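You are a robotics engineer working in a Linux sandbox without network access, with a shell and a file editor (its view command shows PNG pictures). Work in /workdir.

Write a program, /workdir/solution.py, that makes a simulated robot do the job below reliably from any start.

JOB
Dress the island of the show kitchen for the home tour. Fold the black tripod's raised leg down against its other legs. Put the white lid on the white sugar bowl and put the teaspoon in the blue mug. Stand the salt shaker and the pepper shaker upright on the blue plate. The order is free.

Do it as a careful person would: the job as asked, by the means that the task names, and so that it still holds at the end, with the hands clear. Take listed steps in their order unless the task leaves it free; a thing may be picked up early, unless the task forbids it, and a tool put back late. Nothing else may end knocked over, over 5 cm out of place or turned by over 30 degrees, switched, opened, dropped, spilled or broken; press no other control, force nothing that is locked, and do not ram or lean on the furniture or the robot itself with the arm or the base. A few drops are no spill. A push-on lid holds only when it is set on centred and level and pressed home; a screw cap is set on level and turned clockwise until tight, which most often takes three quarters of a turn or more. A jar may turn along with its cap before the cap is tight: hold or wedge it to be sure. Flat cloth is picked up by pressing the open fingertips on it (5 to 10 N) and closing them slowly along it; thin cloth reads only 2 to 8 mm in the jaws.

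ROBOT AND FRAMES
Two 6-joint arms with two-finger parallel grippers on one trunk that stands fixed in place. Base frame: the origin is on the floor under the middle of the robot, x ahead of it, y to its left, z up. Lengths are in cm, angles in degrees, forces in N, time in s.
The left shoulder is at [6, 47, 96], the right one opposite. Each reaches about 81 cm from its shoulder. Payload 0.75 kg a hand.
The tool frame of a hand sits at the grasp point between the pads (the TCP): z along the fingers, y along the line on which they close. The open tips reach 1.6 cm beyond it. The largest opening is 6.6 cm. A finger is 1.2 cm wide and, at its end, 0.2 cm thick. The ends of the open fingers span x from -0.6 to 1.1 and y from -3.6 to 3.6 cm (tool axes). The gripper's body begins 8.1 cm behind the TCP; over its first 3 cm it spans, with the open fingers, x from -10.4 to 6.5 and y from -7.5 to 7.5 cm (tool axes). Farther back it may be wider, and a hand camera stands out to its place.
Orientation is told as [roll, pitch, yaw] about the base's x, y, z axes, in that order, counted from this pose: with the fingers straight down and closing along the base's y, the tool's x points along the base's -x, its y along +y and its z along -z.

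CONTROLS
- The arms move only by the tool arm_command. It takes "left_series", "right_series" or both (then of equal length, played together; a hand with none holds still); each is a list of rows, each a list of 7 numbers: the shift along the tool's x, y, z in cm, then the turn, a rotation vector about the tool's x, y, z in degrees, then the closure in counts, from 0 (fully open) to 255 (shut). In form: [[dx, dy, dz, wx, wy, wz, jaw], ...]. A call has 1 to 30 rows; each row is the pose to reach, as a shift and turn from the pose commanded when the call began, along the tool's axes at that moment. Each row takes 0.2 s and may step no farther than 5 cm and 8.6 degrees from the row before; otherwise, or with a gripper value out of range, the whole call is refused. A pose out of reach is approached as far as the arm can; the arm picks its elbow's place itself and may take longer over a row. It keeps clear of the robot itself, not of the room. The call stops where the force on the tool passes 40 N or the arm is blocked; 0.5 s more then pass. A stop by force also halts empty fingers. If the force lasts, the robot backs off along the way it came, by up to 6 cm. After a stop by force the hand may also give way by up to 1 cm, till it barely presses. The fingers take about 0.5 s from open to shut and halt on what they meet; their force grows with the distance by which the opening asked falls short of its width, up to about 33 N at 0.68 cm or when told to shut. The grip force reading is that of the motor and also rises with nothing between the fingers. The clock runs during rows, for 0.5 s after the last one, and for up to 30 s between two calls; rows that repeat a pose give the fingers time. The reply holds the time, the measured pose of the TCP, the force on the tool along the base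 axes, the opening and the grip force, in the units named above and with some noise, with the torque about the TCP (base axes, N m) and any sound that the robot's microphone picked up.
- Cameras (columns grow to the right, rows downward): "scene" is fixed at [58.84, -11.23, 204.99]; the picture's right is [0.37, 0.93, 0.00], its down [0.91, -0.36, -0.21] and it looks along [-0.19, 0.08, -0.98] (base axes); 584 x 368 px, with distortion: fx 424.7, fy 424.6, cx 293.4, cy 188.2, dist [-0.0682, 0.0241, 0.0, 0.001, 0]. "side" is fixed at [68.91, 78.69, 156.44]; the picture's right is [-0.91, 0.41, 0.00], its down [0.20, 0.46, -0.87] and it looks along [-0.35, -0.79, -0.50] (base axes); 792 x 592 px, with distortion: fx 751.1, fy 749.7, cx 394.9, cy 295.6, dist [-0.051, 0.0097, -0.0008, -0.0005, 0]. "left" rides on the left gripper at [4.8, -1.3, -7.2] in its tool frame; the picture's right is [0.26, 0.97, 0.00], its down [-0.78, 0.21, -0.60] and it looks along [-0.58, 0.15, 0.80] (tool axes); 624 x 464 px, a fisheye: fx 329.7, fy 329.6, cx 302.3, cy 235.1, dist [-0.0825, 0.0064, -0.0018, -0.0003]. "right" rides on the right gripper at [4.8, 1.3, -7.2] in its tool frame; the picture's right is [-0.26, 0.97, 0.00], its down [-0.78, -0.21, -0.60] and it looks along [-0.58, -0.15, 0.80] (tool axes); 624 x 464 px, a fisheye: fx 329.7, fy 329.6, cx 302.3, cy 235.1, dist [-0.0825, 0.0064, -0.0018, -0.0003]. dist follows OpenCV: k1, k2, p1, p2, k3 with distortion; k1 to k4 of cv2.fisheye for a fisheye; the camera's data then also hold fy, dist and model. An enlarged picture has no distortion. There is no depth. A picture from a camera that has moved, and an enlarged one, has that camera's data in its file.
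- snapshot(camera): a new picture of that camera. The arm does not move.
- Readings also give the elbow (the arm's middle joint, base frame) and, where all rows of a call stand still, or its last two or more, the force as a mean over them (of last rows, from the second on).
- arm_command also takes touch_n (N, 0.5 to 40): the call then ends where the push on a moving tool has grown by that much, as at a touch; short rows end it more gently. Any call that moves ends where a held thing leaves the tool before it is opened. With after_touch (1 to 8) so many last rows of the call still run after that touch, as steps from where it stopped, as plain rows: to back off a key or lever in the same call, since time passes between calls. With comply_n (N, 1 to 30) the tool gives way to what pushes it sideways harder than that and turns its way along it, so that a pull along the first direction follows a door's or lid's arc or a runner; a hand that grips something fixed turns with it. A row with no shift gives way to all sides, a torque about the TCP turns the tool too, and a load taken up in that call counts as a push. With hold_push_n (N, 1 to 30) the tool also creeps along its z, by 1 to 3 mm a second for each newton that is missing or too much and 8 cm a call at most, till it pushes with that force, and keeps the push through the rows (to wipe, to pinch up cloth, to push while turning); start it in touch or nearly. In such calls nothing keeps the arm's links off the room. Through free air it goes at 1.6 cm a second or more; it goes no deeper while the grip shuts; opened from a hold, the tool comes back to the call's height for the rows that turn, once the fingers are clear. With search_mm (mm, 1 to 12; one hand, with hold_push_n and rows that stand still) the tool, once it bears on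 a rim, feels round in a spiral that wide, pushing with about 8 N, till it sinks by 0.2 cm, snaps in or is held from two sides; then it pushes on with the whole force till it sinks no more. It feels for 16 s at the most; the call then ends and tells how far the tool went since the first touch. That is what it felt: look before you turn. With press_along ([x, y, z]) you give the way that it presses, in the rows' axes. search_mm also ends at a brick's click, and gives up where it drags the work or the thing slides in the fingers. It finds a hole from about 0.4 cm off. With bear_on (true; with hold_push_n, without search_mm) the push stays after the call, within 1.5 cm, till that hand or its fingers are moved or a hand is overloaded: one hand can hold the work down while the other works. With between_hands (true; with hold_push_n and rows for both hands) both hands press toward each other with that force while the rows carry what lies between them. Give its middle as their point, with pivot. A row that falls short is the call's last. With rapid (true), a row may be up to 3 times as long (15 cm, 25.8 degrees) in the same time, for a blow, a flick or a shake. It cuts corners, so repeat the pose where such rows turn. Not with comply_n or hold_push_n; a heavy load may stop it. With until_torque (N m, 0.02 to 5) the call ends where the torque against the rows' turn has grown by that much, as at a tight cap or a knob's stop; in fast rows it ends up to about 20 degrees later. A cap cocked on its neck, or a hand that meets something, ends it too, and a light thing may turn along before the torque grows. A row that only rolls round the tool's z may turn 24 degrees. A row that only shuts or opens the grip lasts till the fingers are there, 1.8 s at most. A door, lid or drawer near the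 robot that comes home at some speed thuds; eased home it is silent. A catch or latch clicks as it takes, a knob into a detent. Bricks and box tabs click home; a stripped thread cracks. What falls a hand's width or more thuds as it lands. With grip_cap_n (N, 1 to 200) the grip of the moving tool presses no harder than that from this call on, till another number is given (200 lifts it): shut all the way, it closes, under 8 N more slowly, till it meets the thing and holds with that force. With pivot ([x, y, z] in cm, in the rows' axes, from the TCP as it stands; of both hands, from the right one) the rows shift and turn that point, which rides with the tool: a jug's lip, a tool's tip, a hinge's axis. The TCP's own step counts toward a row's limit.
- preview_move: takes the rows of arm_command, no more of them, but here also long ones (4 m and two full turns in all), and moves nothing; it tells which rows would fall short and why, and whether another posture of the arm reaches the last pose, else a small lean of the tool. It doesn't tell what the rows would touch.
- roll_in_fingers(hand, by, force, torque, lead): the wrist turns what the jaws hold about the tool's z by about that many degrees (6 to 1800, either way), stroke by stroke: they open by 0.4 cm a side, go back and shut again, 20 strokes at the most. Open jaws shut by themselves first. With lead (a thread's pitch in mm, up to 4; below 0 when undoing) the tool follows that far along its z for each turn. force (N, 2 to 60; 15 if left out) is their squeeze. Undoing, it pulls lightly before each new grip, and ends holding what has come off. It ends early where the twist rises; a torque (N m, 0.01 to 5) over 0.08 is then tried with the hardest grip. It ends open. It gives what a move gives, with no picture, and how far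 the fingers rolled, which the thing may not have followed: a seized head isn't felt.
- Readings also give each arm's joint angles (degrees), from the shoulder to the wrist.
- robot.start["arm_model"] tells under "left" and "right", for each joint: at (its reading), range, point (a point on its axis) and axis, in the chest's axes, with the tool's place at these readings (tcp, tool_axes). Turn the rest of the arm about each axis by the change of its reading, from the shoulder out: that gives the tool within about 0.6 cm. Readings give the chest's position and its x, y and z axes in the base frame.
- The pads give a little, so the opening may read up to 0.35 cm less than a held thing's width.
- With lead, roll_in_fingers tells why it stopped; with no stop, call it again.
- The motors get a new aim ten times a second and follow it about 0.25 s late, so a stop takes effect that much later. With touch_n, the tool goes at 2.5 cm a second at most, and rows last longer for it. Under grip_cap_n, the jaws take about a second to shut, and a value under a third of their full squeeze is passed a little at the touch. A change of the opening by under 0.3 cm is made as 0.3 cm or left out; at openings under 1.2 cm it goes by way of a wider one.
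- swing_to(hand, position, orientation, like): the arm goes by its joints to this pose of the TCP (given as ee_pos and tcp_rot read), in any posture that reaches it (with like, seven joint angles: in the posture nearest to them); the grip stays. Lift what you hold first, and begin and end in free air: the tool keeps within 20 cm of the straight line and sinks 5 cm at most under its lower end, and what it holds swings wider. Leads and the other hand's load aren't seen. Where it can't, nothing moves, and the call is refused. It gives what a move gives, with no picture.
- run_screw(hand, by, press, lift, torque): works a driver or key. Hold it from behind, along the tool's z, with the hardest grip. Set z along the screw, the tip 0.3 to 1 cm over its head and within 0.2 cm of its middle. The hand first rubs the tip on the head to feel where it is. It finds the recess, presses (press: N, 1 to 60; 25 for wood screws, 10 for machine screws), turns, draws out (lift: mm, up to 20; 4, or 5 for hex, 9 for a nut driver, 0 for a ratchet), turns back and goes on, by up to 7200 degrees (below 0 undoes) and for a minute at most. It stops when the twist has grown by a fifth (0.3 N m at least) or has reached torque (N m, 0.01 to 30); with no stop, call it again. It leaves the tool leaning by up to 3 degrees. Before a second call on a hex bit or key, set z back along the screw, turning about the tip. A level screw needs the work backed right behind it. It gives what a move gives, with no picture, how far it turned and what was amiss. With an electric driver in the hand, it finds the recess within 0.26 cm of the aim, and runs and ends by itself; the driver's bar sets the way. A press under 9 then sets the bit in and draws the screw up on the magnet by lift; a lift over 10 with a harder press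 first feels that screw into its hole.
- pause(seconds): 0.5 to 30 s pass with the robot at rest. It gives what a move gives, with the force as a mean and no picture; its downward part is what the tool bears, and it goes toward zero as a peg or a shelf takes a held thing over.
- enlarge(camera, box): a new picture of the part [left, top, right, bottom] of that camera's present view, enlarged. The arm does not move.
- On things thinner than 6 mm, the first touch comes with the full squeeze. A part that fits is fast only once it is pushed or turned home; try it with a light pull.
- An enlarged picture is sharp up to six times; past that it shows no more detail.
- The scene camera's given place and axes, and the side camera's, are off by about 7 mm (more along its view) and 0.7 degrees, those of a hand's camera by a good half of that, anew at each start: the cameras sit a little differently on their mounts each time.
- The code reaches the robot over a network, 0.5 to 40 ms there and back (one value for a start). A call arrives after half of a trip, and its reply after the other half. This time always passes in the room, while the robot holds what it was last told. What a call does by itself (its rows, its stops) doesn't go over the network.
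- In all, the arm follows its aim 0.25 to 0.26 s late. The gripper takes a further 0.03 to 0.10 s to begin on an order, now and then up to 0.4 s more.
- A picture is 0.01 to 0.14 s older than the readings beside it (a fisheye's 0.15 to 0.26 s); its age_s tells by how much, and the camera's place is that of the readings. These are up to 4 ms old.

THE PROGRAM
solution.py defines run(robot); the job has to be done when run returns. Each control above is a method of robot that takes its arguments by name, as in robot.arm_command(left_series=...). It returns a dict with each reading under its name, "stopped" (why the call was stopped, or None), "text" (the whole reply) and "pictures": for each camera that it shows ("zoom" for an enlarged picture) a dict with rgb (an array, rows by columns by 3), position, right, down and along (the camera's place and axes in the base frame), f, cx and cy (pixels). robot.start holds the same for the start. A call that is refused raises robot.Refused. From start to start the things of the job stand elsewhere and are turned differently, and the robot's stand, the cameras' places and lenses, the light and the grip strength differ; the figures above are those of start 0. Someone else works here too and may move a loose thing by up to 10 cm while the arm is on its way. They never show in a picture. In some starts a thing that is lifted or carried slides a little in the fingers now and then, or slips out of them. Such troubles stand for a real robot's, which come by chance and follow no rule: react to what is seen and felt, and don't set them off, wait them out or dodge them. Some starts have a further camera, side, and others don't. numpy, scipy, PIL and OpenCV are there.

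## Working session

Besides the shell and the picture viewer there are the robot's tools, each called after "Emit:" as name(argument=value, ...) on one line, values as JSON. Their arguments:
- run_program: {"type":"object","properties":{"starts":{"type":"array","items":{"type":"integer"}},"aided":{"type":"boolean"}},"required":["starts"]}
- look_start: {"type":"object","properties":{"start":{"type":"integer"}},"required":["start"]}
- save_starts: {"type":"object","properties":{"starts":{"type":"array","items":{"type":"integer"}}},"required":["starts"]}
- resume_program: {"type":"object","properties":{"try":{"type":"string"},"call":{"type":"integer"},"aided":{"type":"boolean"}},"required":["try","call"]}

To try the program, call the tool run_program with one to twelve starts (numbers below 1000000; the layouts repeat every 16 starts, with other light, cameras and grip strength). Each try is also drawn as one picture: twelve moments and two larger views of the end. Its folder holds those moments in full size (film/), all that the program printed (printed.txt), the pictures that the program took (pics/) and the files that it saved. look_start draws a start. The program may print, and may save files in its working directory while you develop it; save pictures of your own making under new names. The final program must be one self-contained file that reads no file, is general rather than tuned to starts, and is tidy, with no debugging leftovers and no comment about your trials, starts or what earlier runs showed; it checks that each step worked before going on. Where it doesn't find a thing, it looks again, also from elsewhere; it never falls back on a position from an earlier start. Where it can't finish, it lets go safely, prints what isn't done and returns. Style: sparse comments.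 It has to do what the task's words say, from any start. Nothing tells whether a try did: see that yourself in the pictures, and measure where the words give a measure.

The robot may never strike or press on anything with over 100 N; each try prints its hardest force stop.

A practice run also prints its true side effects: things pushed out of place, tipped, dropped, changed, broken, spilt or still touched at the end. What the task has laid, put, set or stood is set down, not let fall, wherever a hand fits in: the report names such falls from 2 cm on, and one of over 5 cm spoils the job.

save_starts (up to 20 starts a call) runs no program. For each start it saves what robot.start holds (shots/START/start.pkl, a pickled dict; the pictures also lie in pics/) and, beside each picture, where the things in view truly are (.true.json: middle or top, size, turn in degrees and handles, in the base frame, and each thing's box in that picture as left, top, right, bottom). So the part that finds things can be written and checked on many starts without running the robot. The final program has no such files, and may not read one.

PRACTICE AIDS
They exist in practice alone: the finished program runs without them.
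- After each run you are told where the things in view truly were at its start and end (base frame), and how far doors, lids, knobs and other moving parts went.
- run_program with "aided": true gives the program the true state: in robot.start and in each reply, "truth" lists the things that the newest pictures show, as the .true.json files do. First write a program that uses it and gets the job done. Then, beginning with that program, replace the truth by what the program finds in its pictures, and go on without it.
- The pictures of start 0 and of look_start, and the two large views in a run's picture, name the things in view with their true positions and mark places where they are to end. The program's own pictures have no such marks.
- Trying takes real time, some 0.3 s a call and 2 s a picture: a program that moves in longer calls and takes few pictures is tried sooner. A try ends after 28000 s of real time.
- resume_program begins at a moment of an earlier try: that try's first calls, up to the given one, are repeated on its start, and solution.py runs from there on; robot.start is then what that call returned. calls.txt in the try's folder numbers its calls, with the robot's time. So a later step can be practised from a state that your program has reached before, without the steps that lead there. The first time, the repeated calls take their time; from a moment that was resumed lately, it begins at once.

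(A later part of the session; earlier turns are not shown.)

```bash
cd /workdir; cat dev/src/20_arm.py dev/src/30_route.py
```

```text
# ---------------------------------------------------------------- arms

UPPER_ARM, FOREARM, HAND_LENGTH, UPPER_ARM_LEAN = 30.585, 30.0, 20.0, 11.22
WRIST_TO_TOOL = np.array([[0.0, 0, 1], [0, 1, 0], [-1, 0, 0]])
JOINT_LOW = np.array([-150, -70, 28, -150, 12, -168])
JOINT_HIGH = np.array([150, 66, 165, 150, 122, 168])
FULL_GAP = 6.6

# A joint rests short of its aim by SAG per N m of weight, give or take its friction.
SAG = np.array([0, 0.192, 0.1, 0, 0.3, 0])
FRICTION = np.array([0.18, 0.3, 0.2, 0.12, 0.15, 0.15])
FRICTION_PER_LOAD = np.array([0, 0.094, 0.043, 0, 0.15, 0])
# With the elbow straighter than this, opposed friction in shoulder and elbow reads as a collision.
STRETCHED = 54.0

# Calibration of an arm: joint offsets, bending per N m, camera mount, place of the shoulder.
CALIBRATION_PRIOR = np.r_[[1.5, 1, 1, 3, 3, 3], [0.08, 0.1, 0.3], [0.45] * 3, [0.25] * 3, [0.05] * 3]


class Arm:
    """One arm. Joints are waist, shoulder, elbow, forearm roll, wrist pitch and tool roll."""

    def __init__(self, robot, side):
        self.robot, self.side = robot, side
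        self.outward = 1 if side == "left" else -1
        self.signs = np.array([-self.outward, 1, 1, -self.outward, 1, -self.outward])
        start = robot.start
        self.shoulder = np.add(start["arm_model"][side]["point"][1], start["chest position"])
        self.calibration = np.zeros(len(CALIBRATION_PRIOR))
        self.sightings = []
        self.learned = {1: np.zeros(6), 0: np.zeros(6), -1: np.zeros(6)}
        self.senses = np.zeros(6, int)
        self.jaw = 0
        self.take_readings(start)
        self.aim, self.aim_known = self.chain(self.read)[0], False
        self.mount = self.aim.inverse() @ View(start["pictures"][side]).pose

    def chain(self, q):
        """Nominal tool pose, and a point on each joint's axis with its direction."""
        waist = rot_z(q[0])
        elbow = self.shoulder + waist @ rot_y(q[1] + UPPER_ARM_LEAN)[:, 2] * UPPER_ARM
        forearm = waist @ rot_y(q[1] + q[2] - 90)
        wrist = elbow + forearm[:, 0] * FOREARM
        rolled = forearm @ rot_x(q[3])
        tool = rolled @ rot_y(q[4]) @ rot_x(q[5]) @ WRIST_TO_TOOL
        points = np.array([self.shoulder, self.shoulder, elbow, wrist, wrist, wrist])
        axes = np.array([UP, waist[:, 1], waist[:, 1], forearm[:, 0], rolled[:, 1], tool[:, 2]])
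        return Pose(wrist + tool[:, 2] * HAND_LENGTH, tool), points, axes

    def solve(self, pose):
        """Nominal joints for a tool pose, elbow up; None if it is too far."""
        wrist = pose.p - pose.R[:, 2] * HAND_LENGTH - self.shoulder
        far = norm(wrist)
        if not 12 < far < UPPER_ARM + FOREARM - 0.02:
            return None
        lift = math.acos((UPPER_ARM ** 2 + far ** 2 - FOREARM ** 2) / (2 * UPPER_ARM * far))
        bend = math.acos((far ** 2 - UPPER_ARM ** 2 - FOREARM ** 2) / (2 * UPPER_ARM * FOREARM))
        shoulder = math.degrees(math.acos(wrist[2] / far) - lift) - UPPER_ARM_LEAN
        elbow = math.degrees(bend) + UPPER_ARM_LEAN
        m = (rot_z(heading(wrist)) @ rot_y(shoulder + elbow - 90)).T @ pose.R @ WRIST_TO_TOOL.T
        pitch = math.degrees(math.acos(np.clip(m[0, 0], -1, 1)))
        return np.array([heading(wrist), shoulder, elbow, heading([-m[2, 0], m[1, 0]]), pitch,
                         heading([m[0, 2], m[0, 1]])])

    def weights(self, q):
        """Torque of the arm's own weight about each joint, in N m."""
        tool, points, axes = self.chain(q)
        middles = np.array([(points[1] + points[2]) / 2, (points[2] + points[3]) / 2, points[3] + 8 * tool.R[:, 2]])
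        carried = np.array([[1, 1, 1]] * 2 + [[0, 1, 1]] + [[0, 0, 1]] * 3) * [0.8, 0.8, 0.9]
        levers = carried @ middles - carried.sum(1)[:, None] * points
        return 0.0981 * (axes[:, 1] * levers[:, 0] - axes[:, 0] * levers[:, 1])

    def joint_errors(self, q, calibration):
        return calibration[:6] + np.insert(calibration[6:9], [0, 2, 3], 0) * self.weights(q)

    def true_pose(self, read, calibration=None):
        calibration = self.calibration if calibration is None else calibration
        return self.chain(read + self.joint_errors(read, calibration))[0].shifted(calibration[15:])

    def camera_pose(self, read, calibration):
        return self.true_pose(read, calibration) @ self.mount.nudged(calibration[9:15])

    def joints_for(self, pose):
        """The readings at which the tool truly has this pose; None if it cannot get there."""
        q = self.solve(pose.shifted(-self.calibration[15:]))
        if q is None:
            return None
        q = q - self.joint_errors(q, self.calibration)
        return q if ((q > JOINT_LOW) & (q < JOINT_HIGH)).all() else None

    @property
    def pose(self):
        return self.true_pose(self.read)

    def take_readings(self, reply):
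        q = np.delete(reply[self.side + "_joint angles"], 2) * self.signs
        turn = Rotation.from_euler("xyz", reply[self.side + "_tcp_rot"], degrees=True).as_matrix() @ FINGERS_DOWN
        tool, points, axes = self.chain(q)
        jacobian = np.r_[np.radians(np.cross(axes, tool.p - points).T) / 0.015, axes.T / 0.1, np.eye(6) / 0.08]
        error = np.r_[(reply[self.side + "_ee_pos"] - tool.p) / 0.015, to_rotvec(turn @ tool.R.T) / 0.1, np.zeros(6)]
        self.read = q + np.linalg.lstsq(jacobian, error, rcond=None)[0]
        self.gap = reply[self.side + "_finger_gap"]

    def aim_for(self, q, senses):
        """The aim that brings the joints to rest at q when they get there turning in these senses."""
        load = self.weights(q)
        learned = np.array([self.learned[s][j] for j, s in enumerate(senses)])
        return q - SAG * load + senses * (FRICTION + FRICTION_PER_LOAD * np.abs(load)) + learned

    def swing(self, q):
        """A free-air move to an absolute pose, after which the commanded pose is known."""
        senses = np.sign(q - self.read).astype(int)
        aim = self.aim_for(q, senses)
        tool = self.chain(aim)[0]
        angles = Rotation.from_matrix(tool.R @ FINGERS_DOWN).as_euler("xyz", degrees=True)
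        self.command(self.robot.swing_to, hand=self.side, position=tool.p.tolist(), orientation=angles.tolist(),
                     like=np.insert(aim * self.signs, 2, 0).tolist())
        self.aim, self.aim_known, self.senses = tool, True, senses

    def command(self, control, **arguments):
        try:
            reply = control(**arguments)
        except self.robot.Refused as refusal:
            raise Trouble(f"the {self.side} arm refused: {refusal}") from refusal
        self.take_readings(reply)
        if reply["stopped"]:
            self.aim, self.aim_known = self.chain(self.read)[0], False
            self.senses = np.zeros(6, int)
            raise Trouble(f"the {self.side} arm stopped: {reply['stopped']}")

    def send(self, aims):
        """Command a list of (tool pose, jaw) pairs, cut into rows and calls that the robot takes."""
        rows, last = [], self.aim
        for pose, jaw in aims:
            count = math.ceil(max(norm(pose.p - last.p) / 4.5, norm(to_rotvec(pose.R @ last.R.T)) / 8, 1e-9))
            rows += [(last.towards(pose, (k + 1) / count), jaw) for k in range(count)]
            last = pose
        for part in np.array_split(np.arange(len(rows)), math.ceil(len(rows) / 30)):
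            back = self.aim.inverse()
            steps = [(back @ rows[k][0], rows[k][1]) for k in part]
            series = [[*step.p.tolist(), *to_rotvec(step.R).tolist(), int(jaw)] for step, jaw in steps]
            self.jaw = rows[part[-1]][1]
            self.command(self.robot.arm_command, **{self.side + "_series": series})
            self.aim = rows[part[-1]][0]

    def follow(self, path, learn=True):
        """Drive the readings through a list of joint vectors, one a row, allowing for friction."""
        aims, last, senses = [], self.read, self.senses
        for q in path:
            turning = np.abs(q - last) > 0.02
            senses = np.where(turning, np.sign(q - last), senses).astype(int)
            if min(q[2], last[2]) < STRETCHED and senses[1] * senses[2] < 0:
                stairs, senses = self.stairs(last, q, senses)
                aims += stairs
            else:
                aims.append(self.aim_for(q, senses))
            last = q
        self.send([(self.chain(aim)[0], self.jaw) for aim in aims + aims[-1:] * 2])
        self.senses = senses
        if learn:
            for j, sense in enumerate(senses):
                self.learned[sense][j] += 0.7 * np.clip(last[j] - self.read[j], -0.5, 0.5) * abs(sense)

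    def stairs(self, start, end, senses):
        """Turn shoulder and elbow by turns, the one that lifts the hand first, the other relaxed."""
        first, second = (1, 2) if senses[1] < 0 else (2, 1)
        count = math.ceil(max(min(abs(end - start)[1:3]), 0.01) / 0.6)
        aims = []
        for k in range(count):
            before, after = (start + (end - start) * share / count for share in (k, k + 1))
            halfway = after.copy()
            halfway[second] = before[second]
            for q, resting in ((halfway, second), (after, first)):
                state = np.where(np.arange(6) == resting, 0, senses)
                aims += [self.aim_for(q, state)] * 2
        return aims, state

    def line(self, goal, step=1.0):
        """Joint vectors along the straight line to a pose, slowing toward its end."""
        here = self.pose
        length = max(norm(goal.p - here.p) / step, norm(to_rotvec(goal.R @ here.R.T)) / (4 * step))
        count = math.ceil(length + 1.5) if length > 0.3 else 1
        shares = 1 - np.linspace(1, 0, count + 1)[1:] ** 1.5
        path = [self.joints_for(here.towards(goal, share)) for share in shares]
        if any(q is None for q in path) or np.abs(np.diff([self.read] + path, axis=0)).max() > 40:
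            raise Trouble(f"the {self.side} arm cannot move straight there")
        return path

    def move(self, goal, step=1.0, within=None, learn=True):
        """Move straight to a pose; with within, correct until the tool is that near."""
        self.follow(self.line(goal, step), learn)
        for _ in range(4 if within else 0):
            if norm(goal.p - self.pose.p) < within:
                break
            self.follow(self.line(goal), learn)

    def open_to(self, gap, rows=1):
        jaws = np.linspace(self.jaw, 255 * (1 - gap / FULL_GAP), rows + 1)[1:]
        self.send([(self.aim, round(jaw)) for jaw in [*jaws, jaws[-1]]])

    def picture(self):
        """A picture of the hand camera at its calibrated pose, and the readings that go with it."""
        view = View(self.robot.snapshot(camera=self.side)["pictures"][self.side])
        read = self.solve(view.pose @ self.mount.inverse())
        return view.placed(self.camera_pose(read, self.calibration)), read

    def sight_errors(self, calibration, move_points=None):
        """By how much the matched rays miss their points on the counter, in standard deviations."""
        errors = []
        for read, rays, points in self.sightings:
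            camera = self.camera_pose(read, calibration)
            towards = ((move_points(points) if move_points else points) - camera.p) @ camera.R
            spread = np.hypot(0.0015, 0.04 / norm(towards))
            errors.append(((unit(towards) - rays) / spread[:, None]).ravel())
        return np.concatenate(errors + [calibration / CALIBRATION_PRIOR])

    def look(self, grain, rough=False):
        """Take a picture and, if the counter's grain shows in it, refine the calibration."""
        view, read = self.picture()
        found = grain.locate(view, rough)
        if found:
            self.sightings.append((read, *found))
            self.calibration = least_squares(self.sight_errors, self.calibration, x_scale=CALIBRATION_PRIOR,
                                             max_nfev=6).x
        return view.placed(self.camera_pose(read, self.calibration))


def calibrate_overhead(arms, given):
    """Fit the overhead camera's pose together with both arms; returns its correction."""
    prior = np.array([0.5, 0.5, 1.0, 0.5, 0.5, 0.5])

    def mover(change):
        pose = given.nudged(change)
        return lambda points: meet_plane(pose.p, (points - given.p) @ given.R @ pose.R.T, TOP)

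    def errors(x):
        parts = [arm.sight_errors(c, mover(x[:6])) for arm, c in zip(arms, np.split(x[6:], len(arms)))]
        return np.concatenate(parts + [x[:6] / prior])

    start = np.concatenate([np.zeros(6)] + [arm.calibration for arm in arms])
    x = least_squares(errors, start, x_scale=np.r_[prior, np.tile(CALIBRATION_PRIOR, len(arms))], max_nfev=10).x
    for arm, calibration in zip(arms, np.split(x[6:], len(arms))):
        arm.calibration = calibration
        arm.sightings = [(read, rays, mover(x[:6])(points)) for read, rays, points in arm.sightings]
    return x[:6]


# ---------------------------------------------------------------- keeping clear

# Cross-sections of a finger: tool z, lowest and highest x, inner and outer y beyond half the gap.
FINGER = np.array([[1.6, -0.25, 0.85, 0.0, 0.25], [0.0, -0.9, 1.25, 0.1, 0.8], [-2.0, -1.6, 1.7, 0.25, 1.75],
                   [-4.0, -2.35, 2.6, 0.4, 2.5], [-5.5, -2.75, 2.75, 0.5, 2.65], [-7.0, -2.1, 2.1, 0.5, 2.65]])


def box_points(*ranges, spacing=1.5):
    axes = [np.linspace(low, high, math.ceil((high - low) / spacing) + 1) for low, high in ranges]
    points = np.array(list(itertools.product(*axes)))
    return points[(points[..., None] == np.array(ranges)).any((1, 2))]


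HAND_PARTS = [box_points((-2.2, 2.2), (-7.5, 7.5), (-10.5, -8.1), spacing=2.2),
              box_points((-3.4, 3.4), (-2.6, 2.6), (-22, -10), spacing=2.6),
              box_points((-11, -5), (-2.5, 2.5), (-14, -9), spacing=2.5),
              box_points((4.2, 6.4), (-2.3, 2.3), (-8.8, -7.0), spacing=2.3)]


def finger_parts(gap):
    depths = np.r_[1.6, 0.8, np.arange(0, -7.1, -1)]
    sections = list(zip(depths, *(np.interp(-depths, -FINGER[:, 0], FINGER[:, k]) for k in range(1, 5))))
    parts = []
    for side in (-1, 1):
        rings = [[[x, side * (gap / 2 + y), z] for x in (x0, x1) for y in (y0, y1)] for z, x0, x1, y0, y1 in sections]
        parts += [np.array(a + b) for a, b in zip(rings, rings[1:])]
    return parts


@functools.lru_cache
def hand_points(gap):
    return np.unique(np.concatenate(HAND_PARTS + finger_parts(gap)), axis=0)


class Obstacles:
    """Upright posts (x, y, radius, top) on a level floor."""

    def __init__(self, posts=(), floor=TOP):
        self.posts, self.floor = np.reshape(posts, (-1, 4)), floor

    def __add__(self, other):
        return Obstacles(np.r_[self.posts, other.posts], max(self.floor, other.floor))

    @classmethod
    def around(cls, shape, pose):
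        parts = [pose.apply(part) for layer in shape.layers for part in layer] + list(map(pose.apply, shape.unseen))
        middles = [(part.min(0) + part.max(0))[:2] / 2 for part in parts]
        return cls([[*c, norm(part[:, :2] - c).max(), part[:, 2].max()] for c, part in zip(middles, parts)])

    def gaps(self, points):
        """How far each point is beside, and above, each post."""
        return cdist(points[:, :2], self.posts[:, :2]) - self.posts[:, 2], points[:, 2:] - self.posts[:, 3]

    def clearance(self, points, floor=True):
        beside, above = self.gaps(points)
        apart = np.hypot(np.maximum(beside, 0), np.maximum(above, 0)) + np.minimum(np.maximum(beside, above), 0)
        return apart.min(initial=points[:, 2].min() - self.floor if floor else np.inf)

    def rise_needed(self, points, margin):
        beside, above = self.gaps(points)
        return (margin - above)[beside < margin].max(initial=max(self.floor + margin - points[:, 2].min(), 0))


def swept_points(arm, q, outline):
    """The outline that rides with the tool, and the underside of the forearm."""
    _, joints, axes = arm.chain(q)
    forearm = np.linspace(joints[2], joints[3], 9)[:, None] + 2.5 * np.outer((-1, 0, 1), axes[2]) - 3.5 * UP
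    return np.r_[arm.true_pose(q).apply(outline), forearm.reshape(-1, 3)]


def joint_path(arm, start, end):
    count = math.ceil(max(np.abs(end - start).max() / 6, norm(arm.true_pose(end).p - arm.true_pose(start).p) / 2, 1))
    return list(np.linspace(start, end, count + 1)[1:])


def straight_path(arm, start, end):
    a, b = arm.true_pose(start), arm.true_pose(end)
    count = math.ceil(max(norm(b.p - a.p) / 1.5, norm(to_rotvec(b.R @ a.R.T)) / 4, 1))
    path = [arm.joints_for(a.towards(b, (k + 1) / count)) for k in range(count - 1)] + [end]
    smooth = all(q is not None for q in path) and np.abs(np.diff([start] + path, axis=0)).max() < 25
    return path if smooth else None


def raised(arm, q, rise):
    """Joints that hold the tool this much higher, drawn in or tipped up where needed."""
    if rise < 0.05:
        return q
    pose = arm.true_pose(q)
    out = unit((pose.p - arm.shoulder) * [1, 1, 0])
    for tip, back in itertools.product((0, 5, 10, 20, 35, -10), (0, 1, 2, 4, 7)):
        higher = arm.joints_for(pose.nudged(np.r_[UP * rise - back * out, tip * np.cross(out, UP)]))
        if higher is not None and higher[2] > min(q[2], STRETCHED) - 8 and np.abs(higher - q).max() < 90:
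            return higher
    return None


def route(arm, start, end, obstacles, outline, margin=1.8, level=False):
    """A way between two joint vectors that rises only as far as it must; with level, in a straight line."""
    way = (straight_path if level else joint_path)(arm, start, end)
    if way is None:
        return None
    way = [start] + way
    clouds = [swept_points(arm, q, outline) for q in way]
    ends = [min(margin, obstacles.clearance(clouds[k])) for k in (0, -1)]
    travel = np.r_[0, np.cumsum(norm(np.diff(clouds, axis=0)).max(1))]
    margins = np.minimum(margin, np.minimum(ends[0] + 0.4 * travel, ends[1] + 0.4 * (travel[-1] - travel)))
    for extra in (-0.1, 0.8, 2.0):
        rises = np.array([obstacles.rise_needed(cloud, m + extra) for cloud, m in zip(clouds, margins)])
        rises = (ndimage.maximum_filter1d(rises, 3) - 0.8 * np.abs(travel - travel[:, None])).max(1)
        stops = [start] + [raised(arm, q, rise) for q, rise in zip(way, rises)] + [end]
        if any(q is None for q in stops):
            return None
        path = [q for a, b in zip(stops, stops[1:]) for q in straight_path(arm, a, b) or joint_path(arm, a, b)]
        if min(obstacles.clearance(swept_points(arm, q, outline)) for q in path) > min(*ends, 0.7 * margin) - 0.2:
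            return path
    return None
```

```bash
cd /workdir; cat dev/src/40_survey.py dev/src/50_plan.py
```

```text
# ---------------------------------------------------------------- finding things from above

COUNTER_COLOUR = np.array([1.14, 0.96, 0.9])


def ramp(value, low, high):
    return np.clip((value - low) / (high - low), 0, 1)


def disc(radius):
    return cv2.getStructuringElement(cv2.MORPH_ELLIPSE, (2 * radius + 1, 2 * radius + 1))


class Survey(Edges):
    """The overhead picture, turned to look straight down, with the tone of each pixel."""

    def __init__(self, mosaic):
        grid, view = Grid(0.1), copy.copy(mosaic)
        view.rgb, seen = mosaic.sample(grid.points(TOP))
        view.pose = Pose(mosaic.pose.p, np.array([[0.0, 1, 0], [1, 0, 0], [0, 0, -1]]))
        view.focal = np.full(2, (view.pose.p[2] - TOP) / grid.step)
        view.centre = (view.pose.p[:2] - grid.low)[::-1] / grid.step
        super().__init__(view)
        colours = blur(view.rgb, 1.0)
        middle = np.median(colours[240:500, 350:1250][seen[240:500, 350:1250]], 0)
        red, green, blue = np.moveaxis(np.log((colours + 4) / (middle + 4) * COUNTER_COLOUR, dtype=np.float32), -1, 0)
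        plain = 1 - ramp(np.hypot(red - blue, 2 * green - red - blue), 0.13, 0.26)
        dark = 1 - ramp(green, -0.7, -0.2)
        small = plain - cv2.morphologyEx(blur(plain, 2), cv2.MORPH_OPEN, disc(26))
        contrast = blur(norm(self.slopes), 3)
        self.tones = {"grey": plain * seen, "white": plain * ramp(green, 0.05, 0.35), "dark": dark * seen,
                      "blue": ramp(blue - red, 0.25, 0.5), "steel": np.maximum(small, 0) * (1 - dark)}
        self.tones["chrome"] = self.tones["steel"] * ramp(contrast, 0.03, 0.09)
        self.foreign = seen & ((plain * green > 0.4) | (green < -1.1) | (red - green > 0.7))
        self.claimed, self.spectra = np.zeros_like(self.hidden), {}

    def correlate(self, name, image, kernel):
        """The image's correlation with a kernel that is centred on pixel zero, at half the size."""
        if name not in self.spectra:
            self.spectra[name] = fft.fft2(sum(image[i::2, j::2] for i in (0, 1) for j in (0, 1)) / 4)
        return fft.ifft2(self.spectra[name] * np.conj(fft.fft2(kernel))).real

    def candidates(self, shape, count, base=TOP, rest=np.eye(3)):
        """Poses at which the shape's top layer matches the picture's edges and tone best."""
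        top = replace(shape, layers=shape.layers[:1])
        height = base + (np.concatenate(top.parts) @ rest[2]).mean()
        middle = np.array([56.0, 2.0, base])
        centre = self.view.project([*middle[:2], height])
        size = np.array(self.hidden.shape) // 2
        best, turns = np.zeros(size), np.zeros(size)
        for yaw in [0] if shape.round else range(0, 360, 4):
            pose = Pose(middle, rot_z(yaw) @ rest)
            points, normals = self.outline(top, pose)
            columns, rows = np.round((self.view.project(pose.apply(points)) - centre) / 2).astype(int).T
            lines = np.zeros(size, np.complex64)
            np.add.at(lines, (rows, columns), np.square(normals @ [1, 1j]) / len(points))
            area = np.roll(self.tone_weights(top, pose)[0][::2, ::2], -np.round(centre[::-1] / 2).astype(int), (0, 1))
            tone = np.maximum(self.correlate(shape.tones[0], self.tones[shape.tones[0]], 4 * area), 0)
            match = (self.correlate("edges", self.directions, lines) + 0.3) * tone
            turns, best = np.where(match > best, yaw, turns), np.maximum(best, match)
        peaks = np.argwhere((best == ndimage.maximum_filter(best, 11)) & (best > 0.02))
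        peaks = peaks[np.argsort(-best[tuple(peaks.T)])[:count]]
        rays = np.c_[(2 * peaks[:, ::-1] + 0.5 - self.view.centre) / self.view.focal, np.ones(len(peaks))]
        places = meet_plane(self.view.pose.p, rays @ self.view.pose.R.T, height)
        return [Pose(np.r_[place[:2], base], rot_z(turns[tuple(peak)]) @ rest) for place, peak in zip(places, peaks)]

    def tone_weights(self, shape, pose):
        """For each layer, weights that average over it; what surrounds a slim thing counts against it."""
        covered, weights = np.zeros_like(self.hidden), []
        for layer in shape.layers:
            before = covered.copy()
            draw_parts(self.view, layer, pose, covered)
            weights.append((covered - before) / np.float32(cv2.countNonZero(covered - before) + 1))
        if shape.tones[0] in ("steel", "chrome", "dark"):
            band = cv2.dilate(covered, disc(6)) - cv2.dilate(covered, disc(2))
            weights[0] -= band / np.float32(cv2.countNonZero(band) + 1)
        return weights

    def rating(self, shape, pose):
        shares = [np.vdot(self.tones[tone], w) for tone, w in zip(shape.tones, self.tone_weights(shape, pose))]
        return self.score(shape, pose) * min(shares)

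    def find(self, shape, least, count=5, **placement):
        """The poses at which the shape is rated above least, best first."""
        rated = []
        for pose in self.candidates(shape, count, **placement):
            x, _ = self.search(shape, on_counter(pose), [0.6, 0.6] if shape.round else [0.8, 0.8, 4], tries=200)
            rated.append((self.rating(shape, on_counter(pose)(x)), on_counter(pose)(x)))
        found = []
        for rating, pose in sorted(rated, key=lambda entry: -entry[0]):
            if rating > least and all(norm(pose.p - other.p) > 3.5 for other in found):
                found.append(pose)
        return found

    def claim(self, shape, pose):
        """Keep what has been recognised from being taken for something else as well."""
        covered = np.zeros_like(self.hidden)
        draw_parts(self.view, shape.parts + shape.unseen, pose, covered)
        self.claimed |= cv2.dilate(covered, disc(8))
        for tone in ("steel", "chrome"):
            self.tones[tone] = self.tones[tone] * (1 - cv2.dilate(covered, disc(2)))
            self.spectra.pop(tone, None)

    def first(self, shape, least):
        for pose in self.find(shape, least):
            self.claim(replace(shape, unseen=[]) if shape is MUG else shape, pose)
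            return pose
        return None

    def handle_turn(self, mug):
        body = np.zeros_like(self.hidden)
        draw_parts(self.view, MUG.parts, mug, body)
        beyond = (self.tones["blue"] - 0.4) * (1 - cv2.dilate(body, disc(2)))

        def blueness(yaw):
            handle = np.zeros_like(body)
            draw_parts(self.view, MUG_HANDLE, Pose(mug.p, rot_z(yaw)), handle)
            return beyond[handle > 0].sum()

        return rot_z(max(range(0, 360, 4), key=blueness))

    def leg_opening(self, tripod):
        return max(range(54), key=lambda opening: self.score(UPPER_LEG, tripod @ leg_pose(opening)))

    def clutter(self, beyond):
        """Posts round whatever else stands on the counter beyond some x; only a white plate is low."""
        plate = self.first(replace(PLATE, tones=("white",)), 0.15)
        posts = [[*plate.p[:2], 10.0, TOP + 3.5]] if plate else []
        grid = Grid(0.1)
        other = (blur(self.foreign, 4) > 0.5) & (self.claimed == 0) & (grid.points(TOP)[..., 0] > beyond)
        depth = cv2.distanceTransform(np.uint8(other), cv2.DIST_L2, 5)
        while depth.max() > 13:
            cell = np.unravel_index(depth.argmax(), depth.shape)
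            posts.append([*grid.at(cell, 0)[:2], grid.step * depth[cell] + 1, TOP + 12])
            cv2.circle(depth, cell[::-1], int(depth[cell]) + 10, 0, -1)
        return Obstacles(posts)


@dataclass
class Things:
    """Where everything is; None or missing where it has not been found."""
    tripod: Pose = None
    opening: float = None
    lid: Pose = None
    bowl: Pose = None
    covered: bool = False
    mug: Pose = None
    spoon: Pose = None
    plate: Pose = None
    shakers: list = field(default_factory=list)
    clutter: Obstacles = Obstacles()

    def on_plate(self, shaker):
        return self.plate is not None and norm((shaker.p - self.plate.p)[:2]) < PLATE_FLAT - SHAKER_RADIUS + 0.4

    def obstacles(self, *without):
        things = [(TRIPOD, self.tripod), (LID, self.lid), (COVERED_BOWL if self.covered else BOWL, self.bowl),
                  (MUG, self.mug), (SPOON, self.spoon), (PLATE, self.plate), *[(SHAKER, s) for s in self.shakers]]
        if self.tripod and all(self.tripod is not other for other in without):
            things += [(LEG, self.tripod @ leg_pose(self.opening + doubt)) for doubt in (-4, 5)]
        return sum((Obstacles.around(shape, pose) for shape, pose in things
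                    if pose and all(pose is not other for other in without)), self.clutter)


def find_things(survey):
    things = Things(tripod=survey.first(TRIPOD, 0.14), mug=survey.first(MUG, 0.15), bowl=survey.first(BOWL, 0.45))
    if things.tripod:
        things.opening = survey.leg_opening(things.tripod)
        survey.claim(LEG, things.tripod @ leg_pose(things.opening))
    if things.mug:
        things.mug = Pose(things.mug.p, survey.handle_turn(things.mug))
        survey.claim(MUG, things.mug)
    if things.bowl:
        things.lid = survey.first(LID, 0.55)
    else:
        things.bowl = survey.first(COVERED_BOWL, 0.5)
        things.covered = things.bowl is not None
    things.plate = next(iter(survey.find(PLATE, 0.4, count=2)), None)
    things.spoon = survey.first(SPOON, 0.38)
    for cap in survey.find(CAP, 0.14, count=8)[:2]:
        if things.on_plate(cap):
            top = cap.p + 8.1 * UP
            cap = Pose(meet_plane(survey.view.pose.p, top - survey.view.pose.p, top[2] + PLATE_FLOOR) - 8.1 * UP)
        things.shakers.append(cap)
    for shape, pose in [(PLATE, things.plate)] * bool(things.plate) + [(SHAKER, shaker) for shaker in things.shakers]:
        survey.claim(shape, pose)
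    things.clutter = survey.clutter(things.tripod.p[0] if things.tripod else 45)
    return things


# ---------------------------------------------------------------- planning

STAND_OFF, LIFT = 5.0, 1.8
PAD_X = 0.3
YAWS = range(0, 360, 15)


def grip_at(point, axes, depth):
    """The tool's pose, in a thing's frame, that has this point on the pads at tool z = depth."""
    return Pose(point - axes @ [PAD_X, 0, depth], axes)


def spoon_grip(lean, roll):
    """The handle's edges pinched with the fingertips, which lean toward the spoon's bowl."""
    height = 0.08 + 0.55 * math.sin(math.radians(abs(lean)))
    return grip_at(np.array([-2.8, 0, height]), hand_axes(0, lean, roll), 1.6)


@dataclass
class Cargo:
    """A kind of thing to carry: its width between the pads, the openings to take and to leave it,
    and its grips with their costs."""
    name: str
    shape: Shape
    width: float
    wide: float
    loose: float
    grips: list


LID_CARGO = Cargo("lid", LID, width=1.9, wide=4.6, loose=3.6, grips=[
    (grip_at(KNOB_HEIGHT * UP, hand_axes(0, tilt), 0.75), ((tilt - 45) / 18) ** 2) for tilt in (15, 30, 45, 54, 62)])
SPOON_CARGO = Cargo("teaspoon", SPOON, width=0.85, wide=3.2, loose=2.4, grips=[
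    (spoon_grip(lean, roll), ((lean - 30) / 45) ** 2) for lean in (-35, -20, 0, 24, 35, 46) for roll in (0, 180)])
SHAKER_CARGO = Cargo("shaker", SHAKER, width=3.8, wide=FULL_GAP, loose=5.6, grips=[
    (grip_at(4.8 * UP, hand_axes(0, tilt), 0.3), ((tilt - 54) / 18) ** 2) for tilt in (32, 44, 54, 61, 67)])


@dataclass
class Goal:
    """Where a thing may go, as (pose, cost) pairs; how far above that it arrives; what it goes onto."""
    places: list
    hover: float = LIFT
    holder: str = None


def upright_places(spot, cost=0.0):
    return [(Pose(spot, rot_z(yaw)), cost) for yaw in YAWS]


def on_bowl(arms, things):
    return Goal(upright_places(things.bowl.p + LID_SEAT * UP), 2.0, "bowl")


def in_mug(arms, things):
    """Bowl end on the mug's floor, handle leaning toward the rim."""
    places = []
    for lean in (-22, -12, 12, 22):
        points = SPOON.points @ rot_y(90 - lean).T
        height = MUG_FLOOR + 0.1 - points[:, 2].min()
        at_rim = points[np.abs(points[:, 2] + height - MUG_RIM).argmin(), 0]
        rest = Pose(np.array([-np.sign(lean) * (MUG_MOUTH - 1.5) - at_rim, 0, height]), rot_y(90 - lean))
        places += [(Pose(things.mug.p, rot_z(yaw)) @ rest, 0.5 * (abs(lean) < 20)) for yaw in YAWS]
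    return Goal(places, 10.4, "mug")


def on_plate(arms, things):
    """Clear of a shaker that is on the plate already, or else leaving room for the second one opposite."""
    spots = [things.plate.p + rot_z(yaw) @ [2.9, 0, PLATE_FLOOR] for yaw in range(0, 360, 30)]
    standing = [shaker for shaker in things.shakers if things.on_plate(shaker)]
    places = []
    for spot, opposite in zip(spots, np.roll(spots, len(spots) // 2, 0)):
        if not standing:
            taken = things.obstacles(*things.shakers) + Obstacles.around(SHAKER, Pose(spot))
            later = [cost + stance.cost for arm, (grip, cost) in itertools.product(arms, SHAKER_CARGO.grips[1:])
                     for stance in stances(arm, grip, upright_places(opposite), SHAKER_CARGO.loose, 0, taken, keep=1)]
            places += upright_places(spot, min(later, default=50))
        elif min(norm((spot - other.p)[:2]) for other in standing) > 2 * SHAKER_RADIUS + 0.9:
            places += upright_places(spot)
    return Goal(places, 2.6, "plate")


def free_places(cargo, source, things):
    """Poses on the bare counter round where a thing was found, no nearer to the edge than it was."""
    obstacles, outline = things.obstacles(source), cargo.shape.points[::7]
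    edge = min(source.apply(outline)[:, 0].min(), things.mug.p[0] - 10 if things.mug else np.inf)
    places = []
    for x, y in itertools.product((0, 4, 9), range(-12, 13, 4)):
        for yaw in range(0, 360, 30):
            pose = Pose(np.r_[source.p[:2] + (x, y), TOP], rot_z(heading(source.R[:, 0]) + yaw))
            points = pose.apply(outline)
            if points[:, 0].min() > edge - 0.3 and obstacles.clearance(points, floor=False) > 1.5:
                places.append((pose, math.hypot(x, y) / 12))
    return places


def backed(tool, by=STAND_OFF):
    return tool.shifted(-by * tool.R[:, 2])


def strain(q):
    """Grows as the arm stretches, the wrist straightens, or a joint nears its limit."""
    excess = [(57 - q[2]) / 9, (28 - q[4]) / 6, (q[4] - 112) / 6, (abs(q[3]) - 115) / 20, (abs(q[5]) - 145) / 15]
    return np.square(np.maximum(excess, 0)).sum() + 0.3 * (q[3] / 90) ** 2 if q[2] > 34 else np.inf


def crowding(clearance, wanted=2.0, least=0.35):
    return 4 * (max(wanted - clearance, 0) / (wanted - least)) ** 2 if clearance > least else np.inf


@dataclass
class Stance:
    """A way to have the hand at a thing: the joints there, backed off, and above."""
    cost: float
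    thing: Pose
    joints: list


def stances(arm, grip, poses, gap, hover, obstacles, keep=6):
    """The best stances with this grip on a thing at any of these (pose, cost) pairs."""
    hand, found = hand_points(gap), []
    for pose, cost in poses:
        tool = pose @ grip
        q = arm.joints_for(tool)
        if q is not None and strain(q) < np.inf:
            joints = [q, arm.joints_for(backed(tool)), arm.joints_for(tool.shifted(hover * UP))]
            if all(other is not None and np.abs(other - q).max() < 50 for other in joints):
                found.append(Stance(cost + max(map(strain, joints)), pose, joints))
    best = []
    for stance in sorted(found, key=lambda stance: stance.cost):
        if len(best) >= keep and stance.cost > best[keep - 1].cost:
            break
        lowest = (stance.thing @ grip).apply(hand[hand[:, 2] < -3])[:, 2].min() - TOP
        clearance = min(obstacles.clearance(swept_points(arm, q, hand), floor=False) for q in stance.joints)
        stance.cost += crowding(clearance) + crowding(lowest, wanted=1.5, least=0.5)
        best = sorted(best + [stance], key=lambda stance: stance.cost)
    return [stance for stance in best[:keep] if stance.cost < np.inf]


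def laden(cargo, grip):
    """The outline of the hand with a thing in it."""
    return np.r_[hand_points(cargo.width), grip.inverse().apply(cargo.shape.points[::5])]


def wrist_turn(start, end):
    return (np.abs(start - end)[3:].max() / 120) ** 2


def carry_route(arm, cargo, grip, start, end, obstacles):
    return route(arm, start, end, obstacles, laden(cargo, grip), level=cargo.shape.round)


@dataclass
class Transfer:
    cost: float
    arm: Arm
    source: Pose
    grip: Pose
    pick: Stance
    place: Stance
    goal: Goal
    approach: list = None


def picks_of(arm, cargo, grip, source, obstacles, keep=6):
    turns = [(source @ Pose(np.zeros(3), rot_z(yaw)), 0) for yaw in (YAWS if cargo.shape.round else [0])]
    return stances(arm, grip, turns, cargo.wide, LIFT, obstacles, keep)


def plan_transfer(arms, cargo, sources, goal, things):
    """The cheapest way to take one of the sources to the goal, or None."""
    options = []
    for source in sources:
        others = things.obstacles(source)
        for arm, (grip, cost) in itertools.product(arms, cargo.grips):
            picks = picks_of(arm, cargo, grip, source, others)
            ends = stances(arm, grip, goal.places, cargo.loose, goal.hover, others, keep=12) if picks else []
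            options += [Transfer(cost + pick.cost + place.cost + wrist_turn(pick.joints[2], place.joints[2]),
                                 arm, source, grip, pick, place, goal) for pick in picks for place in ends]
    for option in sorted(options, key=lambda option: option.cost)[:150]:
        arm, pick, others = option.arm, option.pick, things.obstacles(option.source)
        if carry_route(arm, cargo, option.grip, pick.joints[2], option.place.joints[2], others):
            option.approach = route(arm, arm.read, pick.joints[1], things.obstacles(), hand_points(cargo.wide), 4.0)
            if option.approach:
                return option
    return None


def plan_staging(arms, cargo, source, goal, things):
    """A way to lay a thing elsewhere on the counter, from where it is easy to take it to the goal."""
    others = things.obstacles(source)
    finishes = [(arm, grip, cost + end.cost) for arm, (grip, cost) in itertools.product(arms, cargo.grips)
                for end in stances(arm, grip, goal.places, cargo.loose, goal.hover, others, keep=1)]
    places = []
    for pose, cost in free_places(cargo, source, things):
        onward = [rest + pick.cost for arm, grip, rest in finishes
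                  for pick in stances(arm, grip, [(pose, 0)], cargo.wide, LIFT, others)]
        if onward:
            places.append((pose, cost + min(onward)))
    return plan_transfer(arms, cargo, [source], Goal(places), things)


def plan_delivery(arm, cargo, grip, goal, obstacles):
    """A stance at the goal for what the hand holds, and the way there."""
    ends = stances(arm, grip, goal.places, cargo.loose, goal.hover, obstacles, keep=25)
    for place in sorted(ends, key=lambda place: place.cost + wrist_turn(arm.read, place.joints[2])):
        path = carry_route(arm, cargo, grip, arm.read, place.joints[2], obstacles)
        if path:
            return place, path
    raise Trouble(f"no safe way found to set the {cargo.name} down")


PRESS_LEVER = 8.0
WIDEST_OPENING = 56


def pressing(tripod, opening, axes, beyond=0.0):
    """The tool's pose with the shut fingertips on the upper leg's back, or this far beyond it."""
    leg = tripod @ leg_pose(opening)
    tips = np.concatenate([part[:4] for part in finger_parts(0) if part[0, 2] > 1.5]) @ axes.T
    lead = tips.mean(0) + leg.R[:, 2] * ((tips - tips.mean(0)) @ leg.R[:, 2]).min()
    return Pose(leg.apply([-PRESS_LEVER, 0, LEG_BACK - beyond]) - lead, axes)


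def plan_fold(arms, things):
    """An arm, tool axes with which it can press the leg all the way down, and the way there."""
    tripod, hand, options = things.tripod, hand_points(0), []
    others = things.obstacles(tripod)
    openings = (min(things.opening + 8, WIDEST_OPENING), things.opening / 2, 0)
    for arm, yaw, tilt, roll in itertools.product(arms, YAWS, (0, 15, 30, 42), (0, 180)):
        axes = hand_axes(yaw, tilt, roll)
        joints = [arm.joints_for(pressing(tripod, opening, axes)) for opening in openings]
        if any(q is None for q in joints) or np.ptp(joints, axis=0).max() > 60:
            continue
        slant = max(angle_between(-axes[:, 2], (tripod @ leg_pose(opening)).R[:, 2]) for opening in openings)
        cost = max(map(strain, joints)) + (slant / 45) ** 2
        for q, opening in zip(joints, openings):
            leg = Obstacles.around(LEG, tripod @ leg_pose(opening))
            cost += crowding(others.clearance(swept_points(arm, q, hand)))
            cost += crowding(leg.clearance(swept_points(arm, q, hand[hand[:, 2] < -3])), least=0)
        options.append((cost, arm, axes))
    for cost, arm, axes in sorted(options, key=lambda option: option[0])[:20]:
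        entry = arm.joints_for(backed(pressing(tripod, openings[0], axes), 3))
        path = cost < np.inf and entry is not None and route(arm, arm.read, entry, things.obstacles(), hand, 4.0)
        if path:
            return arm, axes, path
    raise Trouble("no safe way found to the tripod's leg")
```

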